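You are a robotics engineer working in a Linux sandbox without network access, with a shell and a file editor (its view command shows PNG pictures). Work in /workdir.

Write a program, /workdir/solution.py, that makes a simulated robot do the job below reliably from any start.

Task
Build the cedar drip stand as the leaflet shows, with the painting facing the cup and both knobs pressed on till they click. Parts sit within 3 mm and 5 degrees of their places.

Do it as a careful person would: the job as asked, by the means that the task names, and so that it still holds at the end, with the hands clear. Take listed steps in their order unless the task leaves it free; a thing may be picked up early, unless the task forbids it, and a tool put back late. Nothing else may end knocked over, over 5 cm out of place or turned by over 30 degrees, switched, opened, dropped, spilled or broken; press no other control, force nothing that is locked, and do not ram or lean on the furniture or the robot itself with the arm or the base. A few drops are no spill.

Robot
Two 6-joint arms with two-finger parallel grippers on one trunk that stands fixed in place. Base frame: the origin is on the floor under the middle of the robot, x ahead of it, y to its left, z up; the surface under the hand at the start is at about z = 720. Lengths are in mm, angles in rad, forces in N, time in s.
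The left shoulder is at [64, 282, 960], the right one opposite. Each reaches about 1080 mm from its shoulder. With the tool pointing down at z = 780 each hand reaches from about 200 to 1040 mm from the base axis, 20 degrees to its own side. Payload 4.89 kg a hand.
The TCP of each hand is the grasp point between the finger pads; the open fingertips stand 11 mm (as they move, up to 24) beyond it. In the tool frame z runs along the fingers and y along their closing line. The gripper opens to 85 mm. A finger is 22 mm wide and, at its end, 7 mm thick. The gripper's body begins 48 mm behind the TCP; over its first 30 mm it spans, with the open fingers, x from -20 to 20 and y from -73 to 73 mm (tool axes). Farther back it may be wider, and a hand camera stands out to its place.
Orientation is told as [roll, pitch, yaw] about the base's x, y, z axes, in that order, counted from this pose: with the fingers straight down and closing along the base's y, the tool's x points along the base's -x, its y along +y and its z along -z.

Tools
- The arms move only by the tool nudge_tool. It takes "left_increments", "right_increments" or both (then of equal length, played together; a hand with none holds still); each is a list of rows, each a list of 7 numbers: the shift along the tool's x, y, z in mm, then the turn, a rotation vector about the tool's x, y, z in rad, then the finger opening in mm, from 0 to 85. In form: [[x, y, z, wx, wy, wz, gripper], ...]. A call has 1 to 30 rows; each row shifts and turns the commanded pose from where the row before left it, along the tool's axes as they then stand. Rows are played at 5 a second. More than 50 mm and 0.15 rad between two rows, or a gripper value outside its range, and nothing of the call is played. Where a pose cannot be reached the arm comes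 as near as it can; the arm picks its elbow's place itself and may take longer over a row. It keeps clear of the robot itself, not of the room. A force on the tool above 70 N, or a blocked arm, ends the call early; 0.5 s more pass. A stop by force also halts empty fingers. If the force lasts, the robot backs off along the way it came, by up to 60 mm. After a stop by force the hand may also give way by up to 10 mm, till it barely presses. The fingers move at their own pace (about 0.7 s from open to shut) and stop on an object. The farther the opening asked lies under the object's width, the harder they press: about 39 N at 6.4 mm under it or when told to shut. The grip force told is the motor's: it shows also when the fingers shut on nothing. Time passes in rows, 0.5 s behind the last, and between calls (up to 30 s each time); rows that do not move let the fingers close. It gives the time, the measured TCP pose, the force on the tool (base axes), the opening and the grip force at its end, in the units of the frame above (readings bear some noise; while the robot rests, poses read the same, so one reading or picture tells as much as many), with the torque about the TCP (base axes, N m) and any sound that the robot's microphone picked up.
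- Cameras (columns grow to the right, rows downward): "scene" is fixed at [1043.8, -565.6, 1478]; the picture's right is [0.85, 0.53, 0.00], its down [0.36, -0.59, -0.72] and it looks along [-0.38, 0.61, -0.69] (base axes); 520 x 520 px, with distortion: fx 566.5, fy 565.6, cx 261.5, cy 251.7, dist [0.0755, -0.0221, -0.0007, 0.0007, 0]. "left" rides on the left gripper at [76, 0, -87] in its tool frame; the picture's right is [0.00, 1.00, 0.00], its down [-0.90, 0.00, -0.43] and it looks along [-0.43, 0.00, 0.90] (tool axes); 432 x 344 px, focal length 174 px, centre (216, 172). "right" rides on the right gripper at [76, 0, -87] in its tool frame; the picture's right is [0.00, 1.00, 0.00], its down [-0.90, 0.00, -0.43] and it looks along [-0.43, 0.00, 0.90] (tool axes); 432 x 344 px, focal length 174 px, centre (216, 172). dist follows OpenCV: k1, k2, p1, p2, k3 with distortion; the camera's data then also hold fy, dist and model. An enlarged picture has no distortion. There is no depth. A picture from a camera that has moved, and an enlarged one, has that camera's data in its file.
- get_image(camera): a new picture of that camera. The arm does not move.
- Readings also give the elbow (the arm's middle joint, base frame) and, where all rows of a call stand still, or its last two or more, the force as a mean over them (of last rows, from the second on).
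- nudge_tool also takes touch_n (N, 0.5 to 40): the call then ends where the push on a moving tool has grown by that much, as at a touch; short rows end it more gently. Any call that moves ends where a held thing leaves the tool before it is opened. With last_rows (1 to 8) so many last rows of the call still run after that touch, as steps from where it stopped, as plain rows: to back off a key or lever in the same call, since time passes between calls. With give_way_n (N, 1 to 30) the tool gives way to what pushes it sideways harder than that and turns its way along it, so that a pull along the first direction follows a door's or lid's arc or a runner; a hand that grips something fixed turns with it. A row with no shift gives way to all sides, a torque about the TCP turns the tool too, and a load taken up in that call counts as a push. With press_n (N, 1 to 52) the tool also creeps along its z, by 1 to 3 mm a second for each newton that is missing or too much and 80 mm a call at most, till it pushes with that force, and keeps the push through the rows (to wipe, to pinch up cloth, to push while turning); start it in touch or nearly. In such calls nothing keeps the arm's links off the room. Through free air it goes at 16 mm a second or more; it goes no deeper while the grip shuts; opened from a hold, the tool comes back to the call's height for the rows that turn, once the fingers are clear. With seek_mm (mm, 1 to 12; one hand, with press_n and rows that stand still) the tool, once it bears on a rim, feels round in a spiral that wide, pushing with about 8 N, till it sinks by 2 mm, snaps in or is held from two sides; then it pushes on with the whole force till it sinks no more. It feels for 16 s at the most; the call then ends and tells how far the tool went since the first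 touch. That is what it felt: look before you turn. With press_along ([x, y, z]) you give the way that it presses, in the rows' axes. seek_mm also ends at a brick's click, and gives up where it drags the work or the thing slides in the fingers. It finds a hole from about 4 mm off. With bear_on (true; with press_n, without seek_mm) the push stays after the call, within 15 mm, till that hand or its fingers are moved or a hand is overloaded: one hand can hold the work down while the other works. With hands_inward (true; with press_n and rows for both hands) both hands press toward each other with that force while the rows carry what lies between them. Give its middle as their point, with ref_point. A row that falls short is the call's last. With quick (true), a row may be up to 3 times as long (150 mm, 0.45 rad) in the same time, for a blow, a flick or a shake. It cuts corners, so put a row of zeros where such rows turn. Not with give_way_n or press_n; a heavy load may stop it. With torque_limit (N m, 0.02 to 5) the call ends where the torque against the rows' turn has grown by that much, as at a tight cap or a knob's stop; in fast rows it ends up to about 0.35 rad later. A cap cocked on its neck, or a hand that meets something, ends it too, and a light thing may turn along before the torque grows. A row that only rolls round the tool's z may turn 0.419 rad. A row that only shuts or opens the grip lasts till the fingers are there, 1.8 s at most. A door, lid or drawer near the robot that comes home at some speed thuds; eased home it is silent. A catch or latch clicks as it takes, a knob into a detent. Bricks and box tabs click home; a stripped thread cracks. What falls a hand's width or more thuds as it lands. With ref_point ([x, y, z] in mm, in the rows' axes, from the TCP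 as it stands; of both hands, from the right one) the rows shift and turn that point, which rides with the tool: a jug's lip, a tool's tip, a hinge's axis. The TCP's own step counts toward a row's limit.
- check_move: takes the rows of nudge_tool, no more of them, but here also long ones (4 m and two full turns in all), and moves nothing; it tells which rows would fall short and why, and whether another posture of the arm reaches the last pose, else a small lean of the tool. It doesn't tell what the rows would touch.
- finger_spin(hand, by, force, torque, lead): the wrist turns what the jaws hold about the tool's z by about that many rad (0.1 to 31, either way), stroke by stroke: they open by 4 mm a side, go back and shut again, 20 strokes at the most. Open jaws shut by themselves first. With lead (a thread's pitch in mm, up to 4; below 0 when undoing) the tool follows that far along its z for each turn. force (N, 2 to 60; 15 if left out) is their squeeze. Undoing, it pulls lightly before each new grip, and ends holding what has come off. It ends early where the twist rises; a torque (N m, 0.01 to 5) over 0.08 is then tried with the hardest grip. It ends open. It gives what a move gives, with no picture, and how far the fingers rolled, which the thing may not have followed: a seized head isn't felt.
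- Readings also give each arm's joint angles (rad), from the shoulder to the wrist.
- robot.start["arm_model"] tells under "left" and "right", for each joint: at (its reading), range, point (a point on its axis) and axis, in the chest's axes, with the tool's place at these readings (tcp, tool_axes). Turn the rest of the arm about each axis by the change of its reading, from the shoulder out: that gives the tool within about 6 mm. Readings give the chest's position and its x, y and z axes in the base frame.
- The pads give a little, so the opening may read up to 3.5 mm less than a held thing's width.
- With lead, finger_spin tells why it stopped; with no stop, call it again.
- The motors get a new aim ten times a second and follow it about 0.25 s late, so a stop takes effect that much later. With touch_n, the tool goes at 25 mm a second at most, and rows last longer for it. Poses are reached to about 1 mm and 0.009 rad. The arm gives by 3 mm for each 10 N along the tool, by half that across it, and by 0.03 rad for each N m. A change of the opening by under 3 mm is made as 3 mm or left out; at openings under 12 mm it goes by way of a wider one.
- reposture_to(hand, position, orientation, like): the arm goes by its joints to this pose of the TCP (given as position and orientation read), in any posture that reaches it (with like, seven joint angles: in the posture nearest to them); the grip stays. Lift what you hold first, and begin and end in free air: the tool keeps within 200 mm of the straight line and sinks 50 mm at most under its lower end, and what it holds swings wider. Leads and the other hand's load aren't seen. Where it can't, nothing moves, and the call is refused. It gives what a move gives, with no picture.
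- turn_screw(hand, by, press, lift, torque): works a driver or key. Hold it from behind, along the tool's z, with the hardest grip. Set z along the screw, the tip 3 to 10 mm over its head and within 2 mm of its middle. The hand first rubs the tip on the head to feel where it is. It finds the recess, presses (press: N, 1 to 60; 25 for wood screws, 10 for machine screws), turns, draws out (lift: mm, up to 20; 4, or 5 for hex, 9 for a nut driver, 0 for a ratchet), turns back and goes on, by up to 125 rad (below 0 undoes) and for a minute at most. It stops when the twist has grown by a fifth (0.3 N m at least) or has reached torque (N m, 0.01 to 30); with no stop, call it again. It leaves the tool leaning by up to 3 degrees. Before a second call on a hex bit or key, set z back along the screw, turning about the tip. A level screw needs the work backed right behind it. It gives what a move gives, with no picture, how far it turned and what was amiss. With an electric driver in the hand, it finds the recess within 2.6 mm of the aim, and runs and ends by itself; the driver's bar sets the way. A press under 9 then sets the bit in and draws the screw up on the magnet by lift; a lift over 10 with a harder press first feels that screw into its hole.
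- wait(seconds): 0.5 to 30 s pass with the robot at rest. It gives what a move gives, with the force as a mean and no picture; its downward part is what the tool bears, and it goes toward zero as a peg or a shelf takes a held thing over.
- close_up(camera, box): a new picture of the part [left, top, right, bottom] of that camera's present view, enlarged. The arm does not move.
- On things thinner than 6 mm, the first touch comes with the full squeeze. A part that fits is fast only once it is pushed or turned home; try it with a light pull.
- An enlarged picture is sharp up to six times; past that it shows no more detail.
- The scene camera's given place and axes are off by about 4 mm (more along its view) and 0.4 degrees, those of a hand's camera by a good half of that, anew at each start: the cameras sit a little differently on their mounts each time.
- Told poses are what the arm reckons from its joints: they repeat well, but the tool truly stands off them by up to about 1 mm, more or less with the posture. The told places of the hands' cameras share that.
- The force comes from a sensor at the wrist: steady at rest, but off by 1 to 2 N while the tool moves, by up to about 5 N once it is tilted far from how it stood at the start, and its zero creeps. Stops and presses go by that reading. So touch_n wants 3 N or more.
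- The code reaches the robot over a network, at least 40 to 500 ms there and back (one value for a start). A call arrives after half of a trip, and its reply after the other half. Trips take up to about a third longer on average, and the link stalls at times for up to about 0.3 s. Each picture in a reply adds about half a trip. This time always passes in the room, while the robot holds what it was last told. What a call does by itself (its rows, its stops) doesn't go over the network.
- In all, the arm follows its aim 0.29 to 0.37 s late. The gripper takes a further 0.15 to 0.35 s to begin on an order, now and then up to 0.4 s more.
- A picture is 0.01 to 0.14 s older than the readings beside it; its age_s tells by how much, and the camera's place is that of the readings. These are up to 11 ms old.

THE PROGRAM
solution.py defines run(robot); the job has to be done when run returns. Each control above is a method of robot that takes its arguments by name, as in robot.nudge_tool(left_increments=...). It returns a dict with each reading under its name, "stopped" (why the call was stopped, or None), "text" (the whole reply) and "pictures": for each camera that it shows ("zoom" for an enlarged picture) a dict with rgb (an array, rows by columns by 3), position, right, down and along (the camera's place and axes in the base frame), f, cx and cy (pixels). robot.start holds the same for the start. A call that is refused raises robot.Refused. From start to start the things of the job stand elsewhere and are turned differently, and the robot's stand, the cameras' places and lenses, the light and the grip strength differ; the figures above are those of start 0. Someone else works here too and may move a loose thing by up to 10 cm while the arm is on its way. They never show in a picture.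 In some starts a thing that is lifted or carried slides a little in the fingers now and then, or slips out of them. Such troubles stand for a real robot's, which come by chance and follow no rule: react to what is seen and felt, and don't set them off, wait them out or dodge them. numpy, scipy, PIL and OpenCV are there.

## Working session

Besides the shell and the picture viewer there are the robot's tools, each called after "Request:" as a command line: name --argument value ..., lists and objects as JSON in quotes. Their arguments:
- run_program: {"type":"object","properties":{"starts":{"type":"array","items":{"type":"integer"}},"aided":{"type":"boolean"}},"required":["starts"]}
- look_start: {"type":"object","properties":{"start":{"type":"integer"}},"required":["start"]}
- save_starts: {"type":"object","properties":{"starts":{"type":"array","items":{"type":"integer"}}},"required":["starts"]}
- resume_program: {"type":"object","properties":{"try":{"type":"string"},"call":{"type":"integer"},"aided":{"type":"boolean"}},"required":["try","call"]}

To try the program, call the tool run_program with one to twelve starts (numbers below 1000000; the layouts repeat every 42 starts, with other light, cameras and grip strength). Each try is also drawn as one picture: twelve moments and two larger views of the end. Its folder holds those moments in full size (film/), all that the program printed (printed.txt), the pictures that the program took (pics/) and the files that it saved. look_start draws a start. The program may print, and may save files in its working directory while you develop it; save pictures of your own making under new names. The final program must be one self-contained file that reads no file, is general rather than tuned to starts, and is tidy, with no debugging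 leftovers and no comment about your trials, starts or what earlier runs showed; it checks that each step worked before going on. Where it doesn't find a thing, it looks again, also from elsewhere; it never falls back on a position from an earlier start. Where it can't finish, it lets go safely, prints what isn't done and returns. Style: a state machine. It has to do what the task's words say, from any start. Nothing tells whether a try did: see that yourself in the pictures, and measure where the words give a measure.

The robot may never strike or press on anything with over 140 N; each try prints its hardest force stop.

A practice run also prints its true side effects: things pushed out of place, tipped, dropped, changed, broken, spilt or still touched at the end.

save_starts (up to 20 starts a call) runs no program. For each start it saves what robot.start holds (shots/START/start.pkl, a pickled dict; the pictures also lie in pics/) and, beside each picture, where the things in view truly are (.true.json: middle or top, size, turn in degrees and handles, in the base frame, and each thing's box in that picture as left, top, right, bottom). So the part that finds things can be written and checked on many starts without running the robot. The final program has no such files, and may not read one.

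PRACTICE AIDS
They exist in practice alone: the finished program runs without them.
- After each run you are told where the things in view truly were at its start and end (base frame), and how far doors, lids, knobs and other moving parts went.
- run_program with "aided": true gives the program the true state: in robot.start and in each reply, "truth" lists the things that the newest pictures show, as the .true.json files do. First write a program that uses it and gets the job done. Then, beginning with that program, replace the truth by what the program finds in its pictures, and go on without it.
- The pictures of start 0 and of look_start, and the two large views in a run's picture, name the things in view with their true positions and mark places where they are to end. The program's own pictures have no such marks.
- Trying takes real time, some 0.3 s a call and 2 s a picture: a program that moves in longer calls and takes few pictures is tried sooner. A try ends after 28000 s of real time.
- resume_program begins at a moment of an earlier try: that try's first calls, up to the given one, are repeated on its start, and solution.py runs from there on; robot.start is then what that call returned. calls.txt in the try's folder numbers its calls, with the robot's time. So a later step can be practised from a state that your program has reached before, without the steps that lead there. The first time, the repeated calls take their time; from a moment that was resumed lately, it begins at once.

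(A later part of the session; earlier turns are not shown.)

```bash
cd /workdir && cat src/80_builder.py
```

```text
# ---------------------------------------------------------------- the job

MOST_SETBACKS, MOST_GRASPS = 8, 8
PROBES = [np.zeros(3)] * 2 + [about(EZ, 144 * k) @ EX * 2.2 for k in range(5)]
LEAN = 22.0
PAD_BALLS = np.array([(0, y, z, 11.0) for y in (-30, -15, 0, 15, 30) for z in (-3, 13)])


class Builder:
    """The state machine. Each state is a method that returns the next state, or None at the end.

    part    the part at hand
    plan    how it is being moved; `seat` is the plan's goal in the stand's frame
    hold    its pose in the tool's frame, while it is held; `source` is where it was taken from
    given   the plan and the hold of the arm that holds the part out, while the other one takes it
    trick   the scoop or the slide by which the panel is got at where it lies flat
    escape  a pose to which the working hand can retreat in a straight line, while it is among things
    """

    def __init__(self, robot):
        readings = dict(robot.start)
        self.troubles = Setback, robot.Refused
        self.bench = Bench([Arm(robot, name, readings) for name in HANDS])
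        self.lookout = Lookout(self.bench)
        self.part = self.plan = self.seat = self.hold = self.source = self.given = self.escape = self.trick = None
        self.setbacks = self.misses = self.probes = self.inspections = 0

    def run(self):
        state = self.start
        while state:
            try:
                state = state()
            except self.troubles as trouble:
                print(f"setback with the {self.part.name if self.part else 'bench'}: {trouble}")
                self.setbacks += 1
                state = self.recover if self.setbacks <= MOST_SETBACKS else self.give_up

    # ---- helpers

    @property
    def arm(self):
        return self.plan.arm

    @property
    def due(self):
        return next((part for part in self.bench.parts if not part.done), None)

    @property
    def goal(self):
        return self.bench.base.T @ self.seat if self.plan.mating else self.plan.goal

    @property
    def standoff(self):
        """The height from which the held part comes down to its goal."""
        if self.plan.mating:
            return self.part.kind.entry + STANDOFF
        return 0.0 if self.plan.aloft else self.bench.lift(self.part, self.goal)

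    @property
    def short(self):
        """How far the held part is above its goal."""
        return (self.arm.T @ self.hold)[2, 3] - self.goal[2, 3]

    @property
    def lowest(self):
        """The height of the held part's lowest corner."""
        return apply(self.arm.T @ self.hold, self.part.kind.corners)[:, 2].min()

    @property
    def clicked(self):
        """Whether a click was heard since the part was taken."""
        return any(arm.heard_click for arm in self.bench.arms)

    def adopt(self, plan):
        self.plan = plan
        self.seat = inv(self.bench.base.T) @ plan.goal if plan.mating else None

    def tool_goal(self, height=0.0):
        """The tool's pose that brings the held part this far above its goal."""
        return raised(self.goal @ inv(self.hold), height)

    def present_pick(self):
        grasp = self.plan.grasp
        return [(self.arm, Grasp(inv(self.hold), grasp.width, 0.0, (grasp.opening - grasp.width) / 2), 0.0)]

    def way_on(self):
        """A plan for the part as it is held now, or None."""
        bench, part = self.bench, self.part
        part.T, picks = self.arm.T @ self.hold, self.present_pick()
        return (part is self.due and bench.plan(part, picks, bench.seats(part), True)) or bench.indirect(part, picks)

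    def begin(self, plan):
        """Make ready to put a hand on the part."""
        bench = self.bench
        self.adopt(plan)
        self.lookout.fresh, self.misses = False, 0
        for arm in bench.arms:
            arm.heard_click = False
        if not bench.giver:
            bench.park(bench.other(plan.arm))
            self.source = self.part.T

    def check_hold(self):
        if not self.arm.grips:
            raise Setback("it has slipped out of the fingers")

    def glide(self, T, touch=5.0, step=2.5):
        """Go straight to T slowly; tells whether something was touched on the way."""
        return bool(self.arm.play([T], step=step, touch_n=touch)["stopped"])

    def way_ahead(self):
        """The room that the working arm needs to set its part down and back off."""
        arm, P = self.arm, self.tool_goal()
        poses = [raised(P, h) for h in np.linspace(0, self.standoff, 3)] + [backed(P, APPROACH)]
        joints = [arm.kinematics.joints(T, 0.0) for T in poses]
        return sum((arm.solids_at(q, self.plan.grasp.opening) for q in joints if q is not None), Solids()).grown(15.0)

    def fit_in_fingers(self, views, spread):
        """Fit the held part, which may have slid between the pads and turned about the line through them."""
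        kind, grip = self.part.kind, inv(self.hold)
        axes, spin, down = grip[:3, :3], kind.freedom[:, None], unit(-self.arm.T[2, :3] * (1, 0, 1) + 1e-6)
        subject = self.bench.subject(self.part)

        def slid(drops, angles):
            holds = [pose(about(EY, angle), down * drop) @ self.hold for drop in drops for angle in angles]
            starts = [self.arm.T @ hold for hold in holds if kind.shape.solids.placed(hold).room(PAD_BALLS) < 4]
            return subject.fit(views, axes * (9, 4, 9) * spread, spin * axes * (3, 9, 5) * spread, grip[:3, 3], starts)

        found = subject.fit(views, 3.0, spin * axes * 2.0, grip[:3, 3]).unless(slid([0], vec(0, -12, 12) * spread))
        if found.share < 0.65:
            found = found.unless(slid((0, 15, 30, 45), (0, -15, 15, -32, 32)))
        if kind is KINDS["panel"] and len(views) > 1:
            found = found.unless(subject.fit(views, 3.0, 2.0, kind.middle, [found.T @ twin for twin in kind.twins[2::2]]))
        return found

    def glance_at_hold(self, spread=0.6):
        """See by the hand's own camera how the part lies in the fingers."""
        part, arm = self.part, self.arm
        part.T = arm.T @ self.hold
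        view = self.lookout.picture(arm, Sight(apply(part.T, part.kind.corners), 20.0, [self.bench.subject(part)]))
        found = self.fit_in_fingers([view], spread)
        if found.good:
            self.hold = inv(arm.T) @ found.T

    def measure_hold(self, rough):
        """See the held part and the stand in the same pictures, and so where the one is to the other."""
        bench, part, arm, kind = self.bench, self.part, self.arm, self.part.kind
        part.T = arm.T @ self.hold
        points = np.vstack([apply(part.T, kind.corners if rough else kind.joint),
                            apply(raised(self.goal, kind.entry - 12), kind.joint)])
        sight = Sight(points, 18.0 if rough else 12.0, [bench.subject(part), bench.stand()])
        views = self.lookout.two_views(sight, [bench.other(arm)], 35.0, self.way_ahead())
        views = self.lookout.anchor(views, sight.centre, 6.0 if rough else 2.0)
        self.check_hold()
        if not views:
            raise Setback("the stand is not where it was")
        if self.lookout.strike_off(views, 1.5):
            raise Setback(f"the {self.due.name} has left its place")
        found = self.fit_in_fingers(views, 1.0)
        if not rough:
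            fine = bench.subject(part).fit(views, 2.0, kind.freedom, kind.joint.mean(0))
            found = fine.unless(found) if fine.good else found
        if not found.good:
            raise Setback("it is not made out in the fingers")
        self.hold, part.T = inv(arm.T) @ found.T, found.T

    def misfit(self, part, views, proud=0.0):
        """How far a part is off its seat in these views, in tolerances, and its fit."""
        kind, part.T = part.kind, self.bench.base.T @ part.seat
        found = self.bench.subject(part).fit(views, (4, 4, 4 + proud / 2), (3, 3, 0.01 if kind.round else 3), kind.middle)
        sunk = raised(found.T, -np.clip(found.T[2, 3] - part.T[2, 3], 0, proud))
        distance, degrees = gap(*(T @ pose(p=kind.middle) for T in (sunk, part.T)))
        return max(distance / 2.5, degrees / (8.0 if proud else 4.0)), found

    def sits(self, part, proud=0.0):
        """Whether the part is seen in its seat, or up to `proud` above; in doubt it is looked at from elsewhere."""
        bench = self.bench
        for attempt in range(3):
            part.T = bench.base.T @ part.seat
            sight = Sight(apply(part.T, part.kind.corners), 16.0, [bench.subject(part), bench.stand(part)])
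            views = self.lookout.two_views(sight, [bench.other(self.arm), self.arm], 40.0, anew=attempt > 0)
            views = self.lookout.anchor(views, sight.centre, 5.0, part)
            offset, found = self.misfit(part, views, proud)
            print(f"DEV sits {part.name} {offset:.2f} {found.share:.2f}", (inv(part.T) @ found.T)[:3, 3].round(1))
            if found.good:
                part.T = found.T
                if offset < 1:
                    self.lookout.strike_off(views, 1.5)
                    return True
            self.lookout.vary()
        return False

    # ---- states

    def start(self):
        """Look over the table and choose where the stand is to be built."""
        bench, lookout = self.bench, self.lookout
        for arm in bench.arms:
            arm.play([raised(arm.aim, max(1070 - arm.aim[2, 3], 0))], FULL_OPEN)
        lookout.survey(bench.arms)
        if not lookout.find_fixtures():
            raise Setback("the trays are not found")
        lookout.place_parts(bench.parts)
        for part in bench.small_parts():
            any(lookout.examine(part, guess) for guess in lookout.guesses(part))
        bench.choose_site()
        return self.next_step

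    def next_step(self):
        self.part = self.bench.in_the_way() or self.due
        return self.locate if self.part else self.inspect

    def locate(self):
        """Find the part: where it was last seen, else wherever new wide pictures suggest."""
        part, lookout = self.part, self.lookout
        if part.T is not None and lookout.examine(part, part.T):
            return self.choose_way
        if not lookout.fresh:
            lookout.survey(self.bench.arms)
        if any(lookout.examine(part, guess) for guess in lookout.guesses(part, thorough=True)):
            return self.choose_way
        raise Setback("it is not found")

    def choose_way(self):
        """Straight to its seat, else by a stop on the way; a part that is not due is only put aside."""
        bench, part, seen, self.trick = self.bench, self.part, self.part.T, None
        if part.grasped > part.excused and bench.nearly_seated(part):
            part.excused = part.grasped
            return self.press if part.kind is KINDS["knob"] else self.check
        if part.grasped >= MOST_GRASPS:
            return self.give_up
        plan = (part is self.due and bench.direct_or_twin(part)) or bench.indirect(part)
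        if plan:
            self.adopt(plan)
            return self.grasp if part.T is seen else self.locate
        if part.kind is KINDS["panel"]:
            self.trick = best_scoop(bench, part)
            if self.trick:
                return self.scoop
            self.trick = best_slide(bench, part)
            if self.trick:
                return self.slide
        if part is self.due:
            hindrance = bench.hindrance(part)
            if hindrance:
                self.part = hindrance
                return self.locate
            plan = bench.grazing(part)
            if plan:
                self.adopt(plan)
                return self.grasp
        raise Setback("no grasp is found for it")

    def grasp(self):
        bench, part, arm, grasp = self.bench, self.part, self.arm, self.plan.grasp
        G = part.T @ grasp.T
        self.begin(self.plan)
        bench.go(arm, backed(G, APPROACH), grasp.opening)
        subject = bench.subject(part)
        view = self.lookout.picture(arm, Sight(apply(part.T, part.kind.corners), 12.0, [subject]))
        found = subject.fit([view], 2.0, 1.0, part.kind.middle)
        self.escape = arm.aim
        if found.count > 40 and (not found.good or gap(found.T @ grasp.T, G)[0] > 4):
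            raise Setback("it is no longer where it was")
        part.grasped += 1
        if part is bench.base:
            if not self.glide(raised(G, -8), 3.0) or abs(arm.T[2, 3] - G[2, 3] + 4) > 3:
                raise Setback("the fingers do not meet its top face")
            arm.play([raised(arm.aim, arm.T[2, 3] + 3.5 - arm.aim[2, 3])])
        elif self.glide(G, step=4.0) and gap(arm.T, G)[0] > 3:
            raise Setback("the fingers meet something on their way to it")
        arm.set_fingers(grasp.width - 9)
        if abs(arm.opening - grasp.width + 1) > 4:
            raise Setback("the fingers do not shut on it as they should")
        self.hold = inv(grasp.T)
        return self.lift

    def slide(self):
        """Slide the flat panel under the fingertips till it juts over an edge."""
        bench, part, (arm, poses, end) = self.bench, self.part, self.trick
        self.begin(Plan(arm, Grasp(SAME, 0.0, 0.0, 10.0), end, 0.0, False))
        bench.go(arm, raised(poses[0], APPROACH), self.plan.grasp.opening)
        part.grasped, self.escape = part.grasped + 1, arm.aim
        if not self.glide(raised(poses[0], -6), 3.0) or gap(arm.T, poses[0])[0] > 4:
            raise Setback("the fingers do not meet its face")
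        for a, b in zip(poses, poses[1:]):
            arm.play([shifted(arm.aim, (b - a)[:3, 3])], step=4.0, press_n=5.0)
        arm.play([raised(arm.aim, APPROACH)], step=12.0)
        part.T, self.escape = end, None
        return self.locate

    def scoop(self):
        """Get a pad under the flat panel's edge and shut the fingers on it."""
        bench, part, (arm, scoop) = self.bench, self.part, self.trick
        start, end = scoop.entry
        self.begin(Plan(arm, scoop.grasp, part.T, 0.0, False, final=False))
        bench.go(arm, raised(start, APPROACH), scoop.opening)
        part.grasped, self.escape = part.grasped + 1, arm.aim
        above = self.glide(start, 3.0) * (arm.T[2, 3] - start[2, 3] + 0.4)
        if above > 3:
            raise Setback("the fingertip does not get under it")
        arm.play([raised(start, above), raised(end, above)], step=2.0, touch_n=8.0)
        arm.set_fingers(0.0)
        self.hold = inv(scoop.grasp.T)
        self.source = raised(arm.aim @ self.hold, scoop.swing)
        arm.play([raised(arm.aim, scoop.swing)], step=3.0, touch_n=15.0)
        return self.lift

    def lift(self):
        """Take the part up from where it lies, or let the hand that held it out go."""
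        bench, giver = self.bench, self.bench.giver
        if giver:
            self.escape, self.given = None, None
            giver.set_fingers(giver.opening + 16)
            giver.play([backed(giver.aim, APPROACH)], step=12.0)
            bench.giver = None
            bench.park(giver)
        else:
            self.escape = raised(self.arm.aim, bench.lift(self.part, self.source))
            self.arm.play([self.escape], step=12.0)
        self.check_hold()
        lowest = self.lowest
        self.glance_at_hold(1.5 if self.trick else 0.6)
        if not giver and self.lowest < lowest - 5:
            self.arm.play([raised(self.arm.aim, lowest - self.lowest)], step=12.0)
        if self.trick:
            self.part.T = self.arm.T @ self.hold
            self.adopt(bench.indirect(self.part, self.present_pick()) or self.way_on() or self.way_back())
        return self.carry

    def carry(self):
        bench, part, arm = self.bench, self.part, self.arm
        part.T, self.escape, self.probes = None, None, 0
        bench.go(arm, self.tool_goal(self.standoff), None, moved_balls(self.hold, part.kind.balls), part is bench.base)
        self.check_hold()
        self.escape = arm.aim
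        return self.align if self.plan.mating else self.hold_out if self.plan.aloft else self.set_down

    def hold_out(self):
        """Let the other hand look at the part in this one's fingers, and choose how to take it over."""
        bench, part = self.bench, self.part
        bench.giver, self.given, self.escape = self.arm, (self.plan, self.hold), None
        self.glance_at_hold()
        if not self.lookout.examine(part, self.arm.T @ self.hold):
            raise Setback("it is not made out in the fingers")
        self.check_hold()
        self.given = self.plan, inv(self.arm.T) @ part.T
        plan = bench.direct(part, part.T) or bench.indirect(part)
        if not plan or part.grasped >= MOST_GRASPS:
            raise Setback("the other hand cannot take it over")
        self.adopt(plan)
        self.hold = self.trick = None
        return self.grasp

    def set_down(self):
        self.glance_at_hold()
        if self.part.kind is KINDS["panel"]:
            slide = self.hold @ self.plan.grasp.T
            self.hold = pose(turn(turn_of(slide[:3, :3]) * EY), slide[:3, 3] * (1, 0, 1)) @ inv(self.plan.grasp.T)
        for probe in PROBES[1:]:
            self.glide(shifted(self.tool_goal(self.standoff), probe / 2), step=6.0)
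            self.glide(shifted(self.tool_goal(-6), probe / 2), 4.0)
            self.check_hold()
            if self.short < 6:
                return self.release
        raise Setback("something is in the way where it is to be set down")

    def align(self):
        """Bring the held part true over its seat, by sight."""
        bench, part = self.bench, self.part
        self.measure_hold(rough=True)
        if max(gap(inv(self.hold), self.plan.grasp.T)) > 5:
            goals = [self.goal @ at(0, 0, 0, spin) for spin in sorted(part.kind.spins, key=lambda a: abs(wrap(a)))]
            plan = bench.plan(part, self.present_pick(), goals, True, 0.0)
            if plan:
                plan.final = self.plan.final
            self.adopt(plan or self.way_on() or self.way_back())
            return self.carry
        self.arm.play([self.tool_goal(self.standoff)], step=20.0)
        self.escape = self.arm.aim
        if self.glide(self.tool_goal(part.kind.entry + 8), step=4.0):
            self.check_hold()
            raise Setback("it meets something above its seat")
        self.measure_hold(rough=False)
        return self.insert

    def lean_in(self, aside):
        """Lead the panel into the grooves, leaning till its lower edge finds them; tells whether that worked."""
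        bench, arm = self.bench, self.arm

        def leaning(side, share, across, height):
            edge = pose(about(EX, -side * share * LEAN), vec(0, side * across, POST_LENGTH + height) + aside)
            return self.goal @ edge @ at(0, -3 * side, 0) @ inv(self.hold)

        bench.park(bench.other(arm))
        around = bench.obstacles(arm, [self.part])
        side = min((1, -1), key=lambda s: arm.ease([leaning(s, k, 1.2, 5) for k in (0.5, 1)], arm.opening, around))
        arm.play([leaning(side, share, 1.2, 5) for share in np.linspace(0, 1, 5)])
        arm.reach(leaning(side, 1, 1.2, 2))
        self.glide(leaning(side, 1, 1.2, -5), 3.0, 1.0)
        depth = apply(inv(self.goal) @ arm.T @ self.hold, (0, 3 * side, 0))[2] - POST_LENGTH
        righting = [leaning(side, 1 - t, 4.5 + 0.9 * t, depth + 0.6 - 2.5 * t) for t in np.linspace(0, 1, 12)]
        if arm.play(righting, step=4.0, touch_n=5.0)["stopped"]:
            return False
        self.glide(leaning(side, 0, 5, -10), step=2.0)
        return self.short < POST_LENGTH - 7 and not self.glide(leaning(side, 0, 3, -30), step=3.0)

    def insert(self):
        """Lower the part into its seat; where it stands on the rim, lift it, look again and try beside."""
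        arm, kind = self.arm, self.part.kind
        inside = kind.entry - 2.0
        home = 4.0 if kind is KINDS["knob"] else min(inside, 1.8)
        if kind is not KINDS["panel"]:
            arm.reach(shifted(self.tool_goal(kind.entry + 2), PROBES[self.probes]))
        lined_up = kind is not KINDS["panel"] or self.lean_in(PROBES[self.probes] * 0.6)
        for touch in (6.0, 10.0, 15.0) if lined_up else ():
            self.check_hold()
            self.glide(raised(arm.aim, arm.T[2, 3] - arm.aim[2, 3] - self.short - 5), touch)
            print(f"DEV short {self.short:.1f}")
            if not home < self.short < inside:
                break
        self.check_hold()
        if self.short < min(inside, max(6.0, kind.entry / 6)):
            return self.release
        self.probes += 1
        if self.probes == len(PROBES):
            raise Setback("it does not go into its seat")
        arm.play([raised(arm.aim, kind.entry + 8 - self.short), self.tool_goal(kind.entry + 8)], step=6.0)
        self.measure_hold(rough=False)
        return self.insert

    def release(self):
        arm, part = self.arm, self.part
        part.T, self.hold, self.escape = arm.T @ self.hold, None, backed(arm.aim, APPROACH)
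        arm.set_fingers(self.plan.grasp.opening)
        arm.play([self.escape], step=12.0)
        self.escape = None
        if not self.plan.final:
            return self.next_step
        return self.press if part.kind is KINDS["knob"] else self.check

    def press(self):
        """Push the knob down with the shut fingertips, harder and harder, till it clicks."""
        bench, part = self.bench, self.part
        if not self.sits(part, proud=7.0):
            raise Setback("it is not on its pin")
        ball, options = apply(part.T, (0, 0, KNOB_HEIGHT - BALL_RADIUS)), []
        obstacles = {arm: bench.obstacles(arm, [part], parked=True) for arm in bench.arms}
        for arm, tilt, azimuth, roll in itertools.product(bench.arms, (0, 10, 20, 30), range(0, 360, 45), (0, 90, 180, 270)):
            R = frame(*slanted(azimuth, tilt)) @ about(EZ, roll)
            T = pose(R, ball - R[:, 2] * (BALL_RADIUS + fingertip(0)))
            cost = tilt / 15 + arm.ease([raised(T, 30), raised(T, -12)], 0.0, obstacles[arm])
            if cost < np.inf:
                options.append((cost + 0.03 * abs(arm.kinematics.joints(T) - arm.joints).max(), arm, T))
        if not options:
            raise Setback("no hand can press it")
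        _, arm, T = min(options, key=lambda option: option[0])
        self.plan.arm = arm
        bench.park(bench.other(arm))
        bench.go(arm, raised(T, 30), 0.0)
        self.escape = arm.aim
        if not self.glide(raised(T, -8), 4.0):
            raise Setback("the fingertips do not meet it")
        for force in (20.0, 35.0, 52.0, 52.0):
            arm.play([arm.aim] * 10, press_n=force, press_along=[*map(float, arm.aim[:3, :3].T @ -EZ)])
            print("DEV pressed", force, (arm.T[:3, 3] - T[:3, 3]).round(1), self.clicked)
            if self.clicked:
                break
        arm.play([self.escape], step=12.0)
        self.escape = None
        return self.check

    def check(self):
        """See whether the part sits where it should."""
        bench, part = self.bench, self.part
        if part is bench.base:
            if not self.lookout.examine(part, part.T):
                raise Setback("it is lost from sight")
            distance, degrees = gap(part.T, bench.site)
            if distance < 8 and degrees < 4 and tilt_of(part.T) < 1.5:
                part.T, part.done = at(*part.T[:2, 3], TABLE + BASE_HEIGHT, yaw_of(part.T)), True
        elif not self.sits(part):
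            raise Setback("it does not sit in its place")
        elif part.kind is KINDS["knob"] and not self.clicked and (inv(bench.base.T @ part.seat) @ part.T)[2, 3] > 1.1:
            raise Setback("it has not clicked")
        else:
            part.done = True
        if part.done:
            self.setbacks = 0
        return self.next_step

    def inspect(self):
        """Look the finished stand over once more."""
        bench = self.bench
        loose = [part for part in bench.parts if part.kind.colour != "cedar"]
        sight = Sight(apply(bench.base.T, corners((-70, 70), (-90, 30), (0, 200))), 10.0, list(map(bench.subject, loose)))
        views = self.lookout.anchor(self.lookout.two_views(sight, bench.arms, 30.0), sight.centre, 6.0)
        if not views:
            raise Setback("the stand is not where it was")
        self.lookout.strike_off(views, 1.5)
        for part in loose:
            offset, found = self.misfit(part, views)
            print(f"DEV inspect {part.name} {offset:.2f} {found.share:.2f}")
            part.done = (found.good and offset < 1) or self.sits(part)
        self.inspections += 1
        if self.due:
            return self.next_step if self.inspections < 3 else self.give_up
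        return self.finish

    def finish(self):
        for arm in self.bench.arms:
            self.bench.park(arm)
        print("the drip stand is built")
        return None

    def retreat(self):
        """Take the working hand out from among the things, with its part if it still has it."""
        if self.escape is not None:
            if self.hold is None and self.arm.opening < self.plan.grasp.opening - 3:
                self.arm.set_fingers(max(self.arm.opening + 12, self.plan.grasp.opening))
            self.arm.play([self.escape], step=8.0)
            self.escape = None
        if self.given:
            (self.plan, self.hold), self.given = self.given, None
            self.bench.park(self.bench.other(self.arm))
        self.bench.giver = None
        if self.hold is not None:
            self.hold, self.part.T = (self.hold, self.arm.T @ self.hold) if self.arm.grips else (None, None)

    def way_back(self):
        return Plan(self.arm, self.plan.grasp, self.source, 0.0, False, final=False)

    def recover(self):
        """Get clear and take stock. A part that is still held is tried once more, then set down."""
        bench, lookout = self.bench, self.lookout
        self.retreat()
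        lookout.vary()
        if bench.site is None:
            return self.start
        lookout.survey(bench.arms if self.hold is None else [bench.other(self.arm)])
        if bench.base.done:
            lookout.find_stand()
            lookout.strike_off(lookout.overview, 3.0)
        if self.hold is None:
            lookout.place_parts([part for part in bench.parts if not part.done and part is not self.part])
            return self.next_step
        lookout.fresh = False
        self.misses += 1
        if self.plan.final and self.due is not self.part:
            lookout.place_parts([self.due])
            self.misses += 2
        if self.misses > 2:
            self.adopt(bench.indirect(self.part, self.present_pick()) or self.way_back())
        elif self.plan.aloft:
            self.adopt(self.way_on() or self.way_back())
        return self.carry

    def give_up(self):
        """Set down what is held, take the hands away and tell what is left to do."""
        with contextlib.suppress(*self.troubles):
            self.retreat()
            if self.hold is not None:
                self.adopt(self.way_back())
                with contextlib.suppress(*self.troubles):
                    self.carry()
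                self.glide(raised(self.arm.aim, TABLE - self.arm.aim[2, 3]), 4.0)
                self.release()
        for arm in self.bench.arms:
            with contextlib.suppress(*self.troubles):
                self.bench.park(arm)
        print("not done:", ", ".join(part.name for part in self.bench.parts if not part.done) or "the last look")
        return None


def run(robot):
    Builder(robot).run()
```

```bash
cd /workdir && cat src/60_bench.py
```

```text
# ---------------------------------------------------------------- planning

APPROACH, STANDOFF = 55.0, 35.0
SHOULDER = np.eye(6)[1]
NO_LOAD = np.zeros((0, 4))


class Route:
    """The search for a free way of an arm, with its load, from where it is to a set of joints."""

    ROW = vec(0.05, 0.05, 0.06, 0.11, 0.11, 0.12)

    def __init__(self, arm, end, obstacles, load):
        self.arm, self.start, self.end = arm, arm.joints, end
        self.around = max(arm.opening, arm.grip), obstacles, load
        self.ends = [(arm.kinematics.chain(q)[0][:3, 3], arm.room(q, *self.around)) for q in (self.start, end)]

    def clear(self, q, margin):
        """Whether the arm keeps the margin here; near a tight end of the way it needs less."""
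        point = self.arm.kinematics.chain(q)[0][:3, 3]
        needed = min(margin, *(room - 1.5 + 0.15 * np.linalg.norm(point - end) for end, room in self.ends))
        return point[0] > 300 and self.arm.room(q, *self.around) > needed

    def leg(self, a, b, density=1):
        return np.linspace(a, b, density * (int((abs(b - a) / self.ROW).max()) + 1) + 1)[1:]

    def free(self, a, b, margin):
        return all(self.clear(q, margin) for q in RANDOM.permutation(self.leg(a, b, 2)))

    def rows(self, stations):
        """The joints row by row, with a halt at each corner."""
        return [q for a, b in zip(stations, stations[1:]) for q in (*self.leg(a, b), b)][:-1]

    def first_free(self, ways, margins):
        for margin, vias in itertools.product(margins, ways):
            stations = [self.start, *vias, self.end]
            if all(q is not None for q in vias) and all(self.free(a, b, margin) for a, b in zip(stations, stations[1:])):
                return self.rows(stations)
        return None

    def low(self):
        """Close over the table, if need be by a place where there is room to turn; or None."""
        kinematics, ways = self.arm.kinematics, [[]]
        first, last = (kinematics.chain(q)[0] for q in (self.start, self.end))
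        for height, out, aside in itertools.product((0, 10, 25, 45), (0, 25, 50, 80, 120), (0, -30, 30)):
            middle = last[:3, 3] + (out, aside, height)
            poses = [raised(first, height), pose(first[:3, :3], middle), pose(last[:3, :3], middle), raised(last, height)]
            ways.append([kinematics.joints(T) for T in poses])
        return self.first_free(ways, (4.0,))

    def plain(self):
        """Straight there, or with the arm lifted on the way; None where neither is free."""
        lifts = [(a, b) for lift in (0.02, 0.06, 0.13, 0.23, 0.36, 0.5)
                 for a, b in ((lift, lift / 8), (lift / 8, lift), (lift, lift))]
        return self.first_free([[]] + [[self.start + a * SHOULDER, self.end + b * SHOULDER] for a, b in lifts], (30, 14))

    def winding(self, margin=10.0):
        """The shortest free way through stations that are strewn at random, or None."""
        kinematics, nodes = self.arm.kinematics, [self.start, self.end]
        for share, spread in zip(RANDOM.uniform(-0.5, 1.5, 300).clip(0, 1), RANDOM.uniform(0.3, 4.0, 300)):
            q = self.start + share * (self.end - self.start) + spread * (RANDOM.normal(size=6) * self.ROW + 0.1 * SHOULDER)
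            if kinematics.joints(kinematics.chain(q)[0]) is not None and self.clear(q, margin):
                nodes.append(q)
        lengths, known = np.linalg.norm((np.array(nodes)[:, None] - nodes) / self.ROW, axis=2) ** 1.15 + 4, set()
        for _ in range(500):
            before, way = csgraph.dijkstra(lengths, indices=1, return_predecessors=True)[1], [0]
            while way[-1] != 1 and before[way[-1]] >= 0:
                way.append(before[way[-1]])
            legs = sorted(set(zip(way, way[1:])) - known)
            blocked = next((leg for leg in legs if not self.free(nodes[leg[0]], nodes[leg[1]], margin) or known.add(leg)), None)
            if blocked is None:
                return self.rows([nodes[i] for i in way]) or None
            lengths[blocked] = lengths[blocked[::-1]] = 0
        return None


class Plan:
    """Which arm takes a part, by which grasp, and the pose in which it sets the part down.

    `mating` tells that the goal is in the stand, `final` that the part stays there,
    `aloft` that the part is not set down but held out there to the other hand.
    """

    def __init__(self, arm, grasp, goal, cost, mating, final=True, aloft=False):
        self.arm, self.grasp, self.goal, self.cost = arm, grasp, goal, cost
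        self.mating, self.final, self.aloft = mating, final, aloft


class Bench:
    """What stands on the table, and how the arms can get about among it.

    `giver` is the arm that holds a part out to the other one, if any does.
    """

    def __init__(self, arms):
        self.arms, self.giver = arms, None
        self.parts = leaflet_steps()
        self.base = self.parts[0]
        self.fixtures, self.bounds = Solids(), Solids.box((150, 1500), (-1200, 1200), (TABLE - 100, TABLE))
        self.middle, self.table, self.trays, self.bare_wood, self.site = None, None, [], None, None

    def furnish(self, trays, wood):
        """Put in the table as far as `wood` shows it, the trays, and their rails, slot and holder, and the leaflet."""
        right, left = self.trays = sorted(trays, key=lambda T: T[1, 3])
        self.middle = raised(blend(right, left, 0.5), -TRAY_HEIGHT)
        x, y, _ = apply(inv(self.middle), np.insert(CELLS, 2, TABLE, 1)).T
        edge = -510 - 60 * np.mean(wood.ravel()[(abs(x) < 150) & (abs(y + 540) < 30)] > 0.5)
        self.table = Solids.box((-365, 415), (edge, 560), (-40, 0), self.middle)
        self.fixtures = (TRAY.solids.placed(right) + TRAY.solids.placed(left)
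                         + Solids.box((-47, -37), (-107, 7), (0, 8), right)
                         + Solids.box((62, 72), (-107, 7), (0, 8), right)
                         + Solids.box((-101, -19), (61, 79), (0, 10), right)
                         + Solids.box((10, 130), (-60, -52), (0, 12), left)
                         + Solids.box((10, 130), (52, 60), (0, 12), left)
                         + Solids.box((-136, -44), (-111, -19), (0, HOLDER_HEIGHT), left)
                         + LEAFLET.solids.placed(self.middle @ at(-155, 0, 0)))
        self.bounds += Solids.box((-400, 700), (560, 1200), (0, 200), self.middle)
        self.bounds += Solids.box((-100, 700), (620, 1200), (0, 390), self.middle)

    def other(self, arm):
        return self.arms[1 - self.arms.index(arm)]

    def things(self, without=()):
        return sum((p.solids() for p in self.parts if p.T is not None and p not in without), self.fixtures)

    def obstacles(self, arm, without=(), parked=False, ground=None, graze=0.0):
        """All that the arm has to keep clear of; things on the table may be grazed by so much."""
        other = self.other(arm)
        theirs = other.solids_at(other.park, FULL_OPEN) if parked else other.solids()
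        if other is self.giver and not parked:
            return self.beside(other, other.joints, other.opening + 16, without)
        return (ground or self.bounds) + self.things(without).grown(-graze) + theirs.grown(25.0)

    def beside(self, giver, q, opening, without):
        """The obstacles for an arm that works close to the other one, which is at these joints."""
        links = giver.kinematics.link_solids(q).grown(10.0)
        return self.bounds + self.things(without) + giver.solids_at(q, opening).grown(3.0) + links

    def subject(self, part):
        return Subject(part.kind.shape, part.T, self.things([part]))

    def stand(self, without=None):
        """The cedar pieces that are built in so far, as one subject in the base's frame."""
        shape = Shape("cedar", 4.0)
        pieces = [p for p in self.parts if p.done and p.kind.colour == "cedar" and p is not without]
        for part in pieces:
            shape.join(part.kind.shape, part.seat)
        return Subject(shape, self.base.T, self.things(pieces))

    def move_stand(self, T):
        for part in self.parts:
            if part.done:
                part.T = T @ part.seat

    def twins(self, part):
        return [p for p in self.parts if p.kind is part.kind and p is not part and not p.done]

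    def seats(self, part):
        if part is self.base:
            return [self.site]
        return [(self.base.T if self.base.done else self.site) @ part.seat @ at(0, 0, 0, spin) for spin in part.kind.spins]

    def possible(self, part, T, slack):
        """Whether the part can be at T: in a place that is made for it, or not sunk into what stands firm."""
        homes = [self.trays[tray] @ store for tray, store in part.kind.stores]
        homes += [self.base.T @ p.seat for p in self.parts if p.kind is part.kind and self.base.done]
        firm = self.bounds + self.things([p for p in self.parts if p is part or not p.done])
        sunk = firm.distances(apply(T, part.kind.balls[:, :3])).min(0) < -slack
        return sunk.mean() < 0.25 or any(gap(T, home)[0] < 15 for home in homes)

    def nearly_seated(self, part):
        """Whether the part has come to lie in its seat, as far as a first look can tell."""
        distance, degrees = min((gap(part.T, seat) for seat in self.seats(part)), key=sum)
        return distance < 7 and degrees < 12 and self.base.done

    def lift(self, part, T):
        """How far a part has to go straight up from T; more where it sticks in the stand."""
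        seats = [self.base.T @ p.seat for p in self.parts[1:] if p.kind is part.kind and self.base.done]
        inside = [S[2, 3] - T[2, 3] + part.kind.entry + 25 for S in seats if np.hypot(*(S - T)[:2, 3]) < 15]
        return max([part.kind.lift] + inside)

    def taking(self, part, arm, grasp, T, obstacles, lift):
        """The cost of coming up to the part at T, shutting the fingers on it and lifting it."""
        G = T @ grasp.T
        cost = arm.ease([G, backed(G, APPROACH / 2), backed(G, APPROACH)], grasp.opening, obstacles)
        if cost == np.inf or part.kind.shape.solids.room(moved_balls(grasp.T, arm.balls_at(grasp.width)[1])) < -3.2:
            return np.inf
        return max(cost, arm.ease([G, raised(G, lift / 2), raised(G, lift)], grasp.width, obstacles))

    def picks(self, part, T, graze=0.0):
        """The (arm, grasp, cost) by which the part can be taken from T, the better grasps first."""
        arms = [(arm, self.obstacles(arm, [part], not self.giver, graze=graze))
                for arm in self.arms if arm is not self.giver]
        lift = 0.0 if self.giver else self.lift(part, T)
        for grasp, (arm, around) in itertools.product(part.kind.grasps, arms):
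            cost = self.taking(part, arm, grasp, T, around, lift)
            if cost < np.inf:
                yield arm, grasp, grasp.cost + cost

    def placing(self, arm, grasp, P, height, obstacles):
        """The cost of coming down to the tool pose P from this height, letting go and backing off."""
        cost = arm.ease([P, backed(P, APPROACH / 2), backed(P, APPROACH)], grasp.opening, obstacles)
        if cost < np.inf:
            way_down = [raised(P, h) for h in np.linspace(height, 0, 2 + int(height / 30))]
            cost = max(cost, arm.ease(way_down, grasp.width, obstacles))
        return cost + max(P[2, 2] + 0.6, 0)

    def plan(self, part, picks, goals, mating, enough=0.3):
        """The cheapest way found to bring the part to one of the goals, or None."""
        height = part.kind.entry + STANDOFF if mating else part.kind.lift
        obstacles = {arm: self.obstacles(arm, [part], parked=True) for arm in self.arms}
        best, known = Plan(None, None, None, np.inf, mating), {}
        for arm, grasp, cost in picks:
            if grasp.cost + enough > best.cost:
                break
            for goal in goals:
                P = goal @ grasp.T
                key = arm, (np.round(P * (50, 50, 50, 1)) + 0.0).tobytes()
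                if key not in known:
                    known[key] = self.placing(arm, grasp, P, height, obstacles[arm])
                if cost + known[key] < best.cost:
                    best = Plan(arm, grasp, goal, cost + known[key], mating)
        return best if best.arm else None

    def direct(self, part, T, enough=0.3):
        """A plan that takes the part from T straight to its seat."""
        return self.plan(part, self.picks(part, T), self.seats(part), part is not self.base, enough)

    def direct_or_twin(self, part, enough=0.3):
        """A direct plan, if need be after the part has changed roles with one of its kind."""
        def swap(twin):
            if part.kind.round:
                part.seat, twin.seat = twin.seat, part.seat
            else:
                part.T, twin.T = twin.T, part.T

        plan = self.direct(part, part.T, enough)
        for twin in self.twins(part):
            if not plan and twin.T is not None and not self.giver:
                swap(twin)
                plan = self.direct(part, part.T, enough)
                if not plan:
                    swap(twin)
        return plan

    def small_parts(self):
        return [part for part in self.parts if part.kind.round and part.T is not None and not part.done]

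    def stand_space(self):
        return Solids.box((-85, 85), (-70, 70), (-20, 200), self.base.T if self.base.done else self.site)

    @contextlib.contextmanager
    def imagining(self):
        """What is noted about the parts within this block is forgotten after it."""
        saved = [(part.T, part.done) for part in self.parts]
        try:
            yield
        finally:
            for part, (T, done) in zip(self.parts, saved):
                part.T, part.done = T, done

    def cut_off(self, part):
        """Whether the stand, as it will be at this part's turn, would hinder taking it."""
        with self.imagining():
            for earlier in itertools.takewhile(lambda other: other.kind is not part.kind, self.parts):
                earlier.T, earlier.done = self.site @ earlier.seat, True
            return not any(cost < 2.5 for _, _, cost in self.picks(part, part.T))

    def in_the_way(self):
        """A small part that has to be put aside before the stand is begun: on its site, or cut off by it."""
        for part in [] if self.base.done else self.small_parts():
            if self.stand_space().distances(apply(part.T, part.kind.middle[None])).min() < 70:
                return part
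            if not part.grasped and self.cut_off(part) and self.indirect(part):
                return part
        return None

    def hindrance(self, part):
        """A small part without which this one could be built in."""
        for other in self.small_parts():
            if other is not part and gap(other.T, part.T)[0] < 250:
                T, other.T = other.T, None
                plan = self.direct(part, part.T, 0.6) or self.indirect(part)
                other.T = T
                if plan:
                    return other
        return None

    def free_spots(self, part):
        """Bare places on the table and the trays, away from the stand, the roomiest first."""
        flat = GRID[::6, ::6].reshape(-1, 2)
        level = np.where(self.bare_wood[::6, ::6].ravel() > 0.8, TABLE, np.nan)
        for tray in self.trays:
            edge = (abs(apply(inv(tray), np.insert(flat, 2, 0, 1))[:, :2]) - (155, 120)).max(1)
            level = np.where(edge < -45, TABLE + TRAY_HEIGHT, np.where(edge < 45, np.nan, level))
        spots = np.column_stack([flat, level])[np.isfinite(level)]
        away = (self.things([part]) + self.bounds + self.stand_space().grown(30)).distances(spots + EZ * 45)
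        away = np.where(abs(away - 45) < 0.5, np.inf, away).min(0)
        reach = np.min([np.hypot(*(spots - arm.kinematics.foot)[:, :2].T) for arm in self.arms], 0)
        worth = np.minimum(away, 130) - 0.3 * abs(reach - 620) - 0.04 * np.hypot(*(spots - part.T[:3, 3])[:, :2].T)
        inland, chosen = (abs(self.table.local(spots)[0]) < self.table.halves - (90, 130, -50)).all(1), []
        for i in np.argsort(-worth):
            if away[i] > 50 and inland[i] and all(np.linalg.norm(spots[i] - spot) > 80 for spot in chosen):
                chosen.append(spots[i])
        return chosen[:14]

    def stops(self, part, on_table=True):
        """Where the part can be set down to be taken anew, as (alike poses, mating)."""
        kind = part.kind
        if kind is KINDS["post"]:
            for twin in self.twins(part):
                yield self.seats(twin), True
        for spot, rest in itertools.product(self.free_spots(part) if on_table and kind is not KINDS["panel"] else [], kind.rests):
            centred = shifted(rest, -apply(rest, kind.middle) * (1, 1, 0))
            poses = [at(*spot, yaw) @ centred for yaw in range(0, 360, 15)]
            if kind.round and tilt_of(rest) < 1:
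                yield poses, False
                continue
            around = self.things([part])
            for T in poses[::2]:
                if around.room(moved_balls(raised(T, 3), kind.balls)) > 2:
                    yield [T @ at(0, 0, 0, spin) for spin in kind.spins], False

    def stopover(self, part, picks, on_table=True):
        """The first leg of a way by which the part is set down and taken anew, or None."""
        giver, self.giver, found = self.giver, None, None
        for goals, mating in self.stops(part, on_table) if picks else []:
            first = self.plan(part, picks, goals, mating, 0.6)
            second = first and self.direct(part, part.kind.levelled(first.goal), 0.6)
            if second:
                found = Plan(first.arm, first.grasp, first.goal, first.cost + second.cost + 1.0, mating, final=False)
                break
        self.giver = giver
        return found

    def offers(self, part, arm, grasp):
        """Poses in which the arm can hold the part out, each with the obstacles for the other arm."""
        around, load = self.obstacles(arm, [part], parked=True), moved_balls(inv(grasp.T), part.kind.balls)
        for tilt, azimuth, roll in itertools.product((55, 72, 35), (60, 85, 35), range(0, 360, 30)):
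            R = frame(*slanted(180 + arm.kinematics.side * azimuth, tilt)) @ about(EZ, roll) @ grasp.T[:3, :3].T
            T = pose(R, apply(self.middle, (170, 0, 220)) - R @ part.kind.middle)
            P = T @ grasp.T
            if arm.ease([P, backed(P, APPROACH)], grasp.opening, around, load) < 0.3:
                yield T, self.beside(arm, arm.kinematics.joints(P), grasp.width + 16, [part])

    def handover(self, part, picks, finals, twice):
        """The first leg of a way by which the part goes to the other hand, or there and back, or None.

        `finals` holds for each arm the grasps with which it can build the part in.
        """
        rounds = 3 if twice else 16
        for arm, grasp, cost in sorted(picks, key=lambda pick: pick[2] + RANDOM.random()):
            taker, hand = self.other(arm), arm.hand(grasp.width + 16).placed(grasp.T)
            untried = finals[taker] if not twice else RANDOM.permutation(part.kind.grasps)[:120] if finals[arm] else []
            untried = [g for g in untried if hand.room(moved_balls(g.T, np.vstack(taker.balls_at(g.opening)))) > 8]
            rounds -= bool(untried)
            for T, around in self.offers(part, arm, grasp) if untried and rounds >= 0 else []:
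                for onward in [g for g in untried if self.taking(part, taker, g, T, around, 0.0) < 0.45]:
                    if not twice or self.handover(part, [(taker, onward, 0.0)], finals, False):
                        return Plan(arm, grasp, T, cost, False, final=False, aloft=True)
                    untried.remove(onward)
        return None

    def indirect(self, part, picks=None):
        """The first leg of a way by which the part comes into a grasp that it can be built in with, or None."""
        picks, seats = picks or list(self.picks(part, part.T)), self.seats(part)
        if part.kind.round or part is self.base:
            return self.stopover(part, picks)
        finals = {arm: [g for g in part.kind.grasps if picks and self.plan(part, [(arm, g, 0.0)], seats, True)]
                  for arm in self.arms}
        return (self.stopover(part, picks, on_table=False) or self.handover(part, picks, finals, False)
                or self.stopover(part, picks) or self.handover(part, picks, finals, True))

    def grazing(self, part):
        """A plan for a part that lies so close to other things that the hand may have to brush them, or None."""
        for graze in (3.0, 6.0, 10.0):
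            picks = list(self.picks(part, part.T, graze))
            plan = picks and (self.plan(part, picks, self.seats(part), part is not self.base)
                              or self.indirect(part, picks))
            if plan:
                return plan
        return None

    def sites(self):
        """Poses for the base between the trays, its front away from the right arm, the handiest first."""
        toward = self.middle[:3, 3] - self.arms[1].kinematics.foot
        handy = np.degrees(np.arctan2(toward[1], toward[0])) + 188 - yaw_of(self.middle)
        for swing, space in sorted(itertools.product(range(-40, 41, 8), (16, 44)), key=lambda o: abs(o[0]) + o[1] / 2):
            yaw = handy + swing
            depth = 85 * abs(np.cos(rad(yaw))) + 70 * abs(np.sin(rad(yaw)))
            yield self.middle @ at(depth + space - 155, 0, BASE_HEIGHT, yaw)

    def rehearse(self, site, limit):
        """The cost of building the stand at this site, as far as it stays under the limit."""
        lining = moved_balls(site, self.base.kind.balls)
        total = sum(1.0 for part in self.small_parts() if part.solids().room(lining) < 55)
        with self.imagining():
            self.base.T, self.base.done = site, True
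            for part in self.parts[1:]:
                if part.T is not None and part.kind is not KINDS["knob"] and total < limit:
                    plan = self.direct_or_twin(part, 0.6) or self.stopover(part, list(self.picks(part, part.T)), False)
                    total += plan.cost if plan else 3.0 if part.kind.round else 6.0
                part.T, part.done = site @ part.seat, True
        return total

    def choose_site(self):
        """Settle where the stand is built, and which post goes first and into which mortise."""
        first, second = (part for part in self.parts if part.kind is KINDS["post"])
        options = itertools.product(self.sites(), itertools.permutations((first.seat, second.seat)),
                                    itertools.permutations((first.T, second.T)))
        best, chosen = np.inf, None
        for option in options:
            site, (first.seat, second.seat), (first.T, second.T) = option
            cost = self.rehearse(site, best)
            if cost < best:
                best, chosen = cost - 0.2, option
        self.site, (first.seat, second.seat), (first.T, second.T) = chosen

    def travel(self, arm, ends, load=NO_LOAD, low=False, keep_off=Solids()):
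        """Bring an arm to the first of these sets of joints to which there is a free way; tells whether there is one."""
        obstacles = self.obstacles(arm) + keep_off
        routes = [Route(arm, q, obstacles, load) for q in ends if q is not None]
        searches = [Route.low] * low + [Route.plain, Route.winding]
        joints = next(filter(None, (search(route) for search in searches for route in routes)), None)
        if joints is not None and abs(joints[-1] - arm.joints).max() > 0.004:
            stopped = arm.play([arm.kinematics.chain(q)[0] for q in joints], step=49.0, angle=0.145)["stopped"]
            if stopped:
                raise Setback(f"the {arm.name} arm was stopped on its way: {stopped}")
        return joints is not None

    def go(self, arm, T, opening=None, *how):
        """Travel to a pose; the fingers are first set to the opening, where there is room for that."""
        if opening is not None and arm.room(arm.joints, opening, self.obstacles(arm)) < 5:
            self.park(arm)
        if opening is not None:
            arm.set_fingers(opening)
        if not self.travel(arm, [arm.kinematics.joints(T, 0.0)], *how):
            raise Setback(f"the {arm.name} arm finds no free way")
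        if gap(arm.T, T)[0] > 8 and (arm.play([T], step=20.0)["stopped"] or gap(arm.T, T)[0] > 8):
            raise Setback(f"the {arm.name} arm falls short of its aim")

    def park(self, arm):
        """Take the arm out of the way, and the other one first if that is free and hinders it."""
        other = self.other(arm)
        if not self.travel(arm, [arm.park]):
            if other.grips or not self.travel(other, [other.park]) or not self.travel(arm, [arm.park]):
                raise Setback(f"the {arm.name} arm finds no free way")
```

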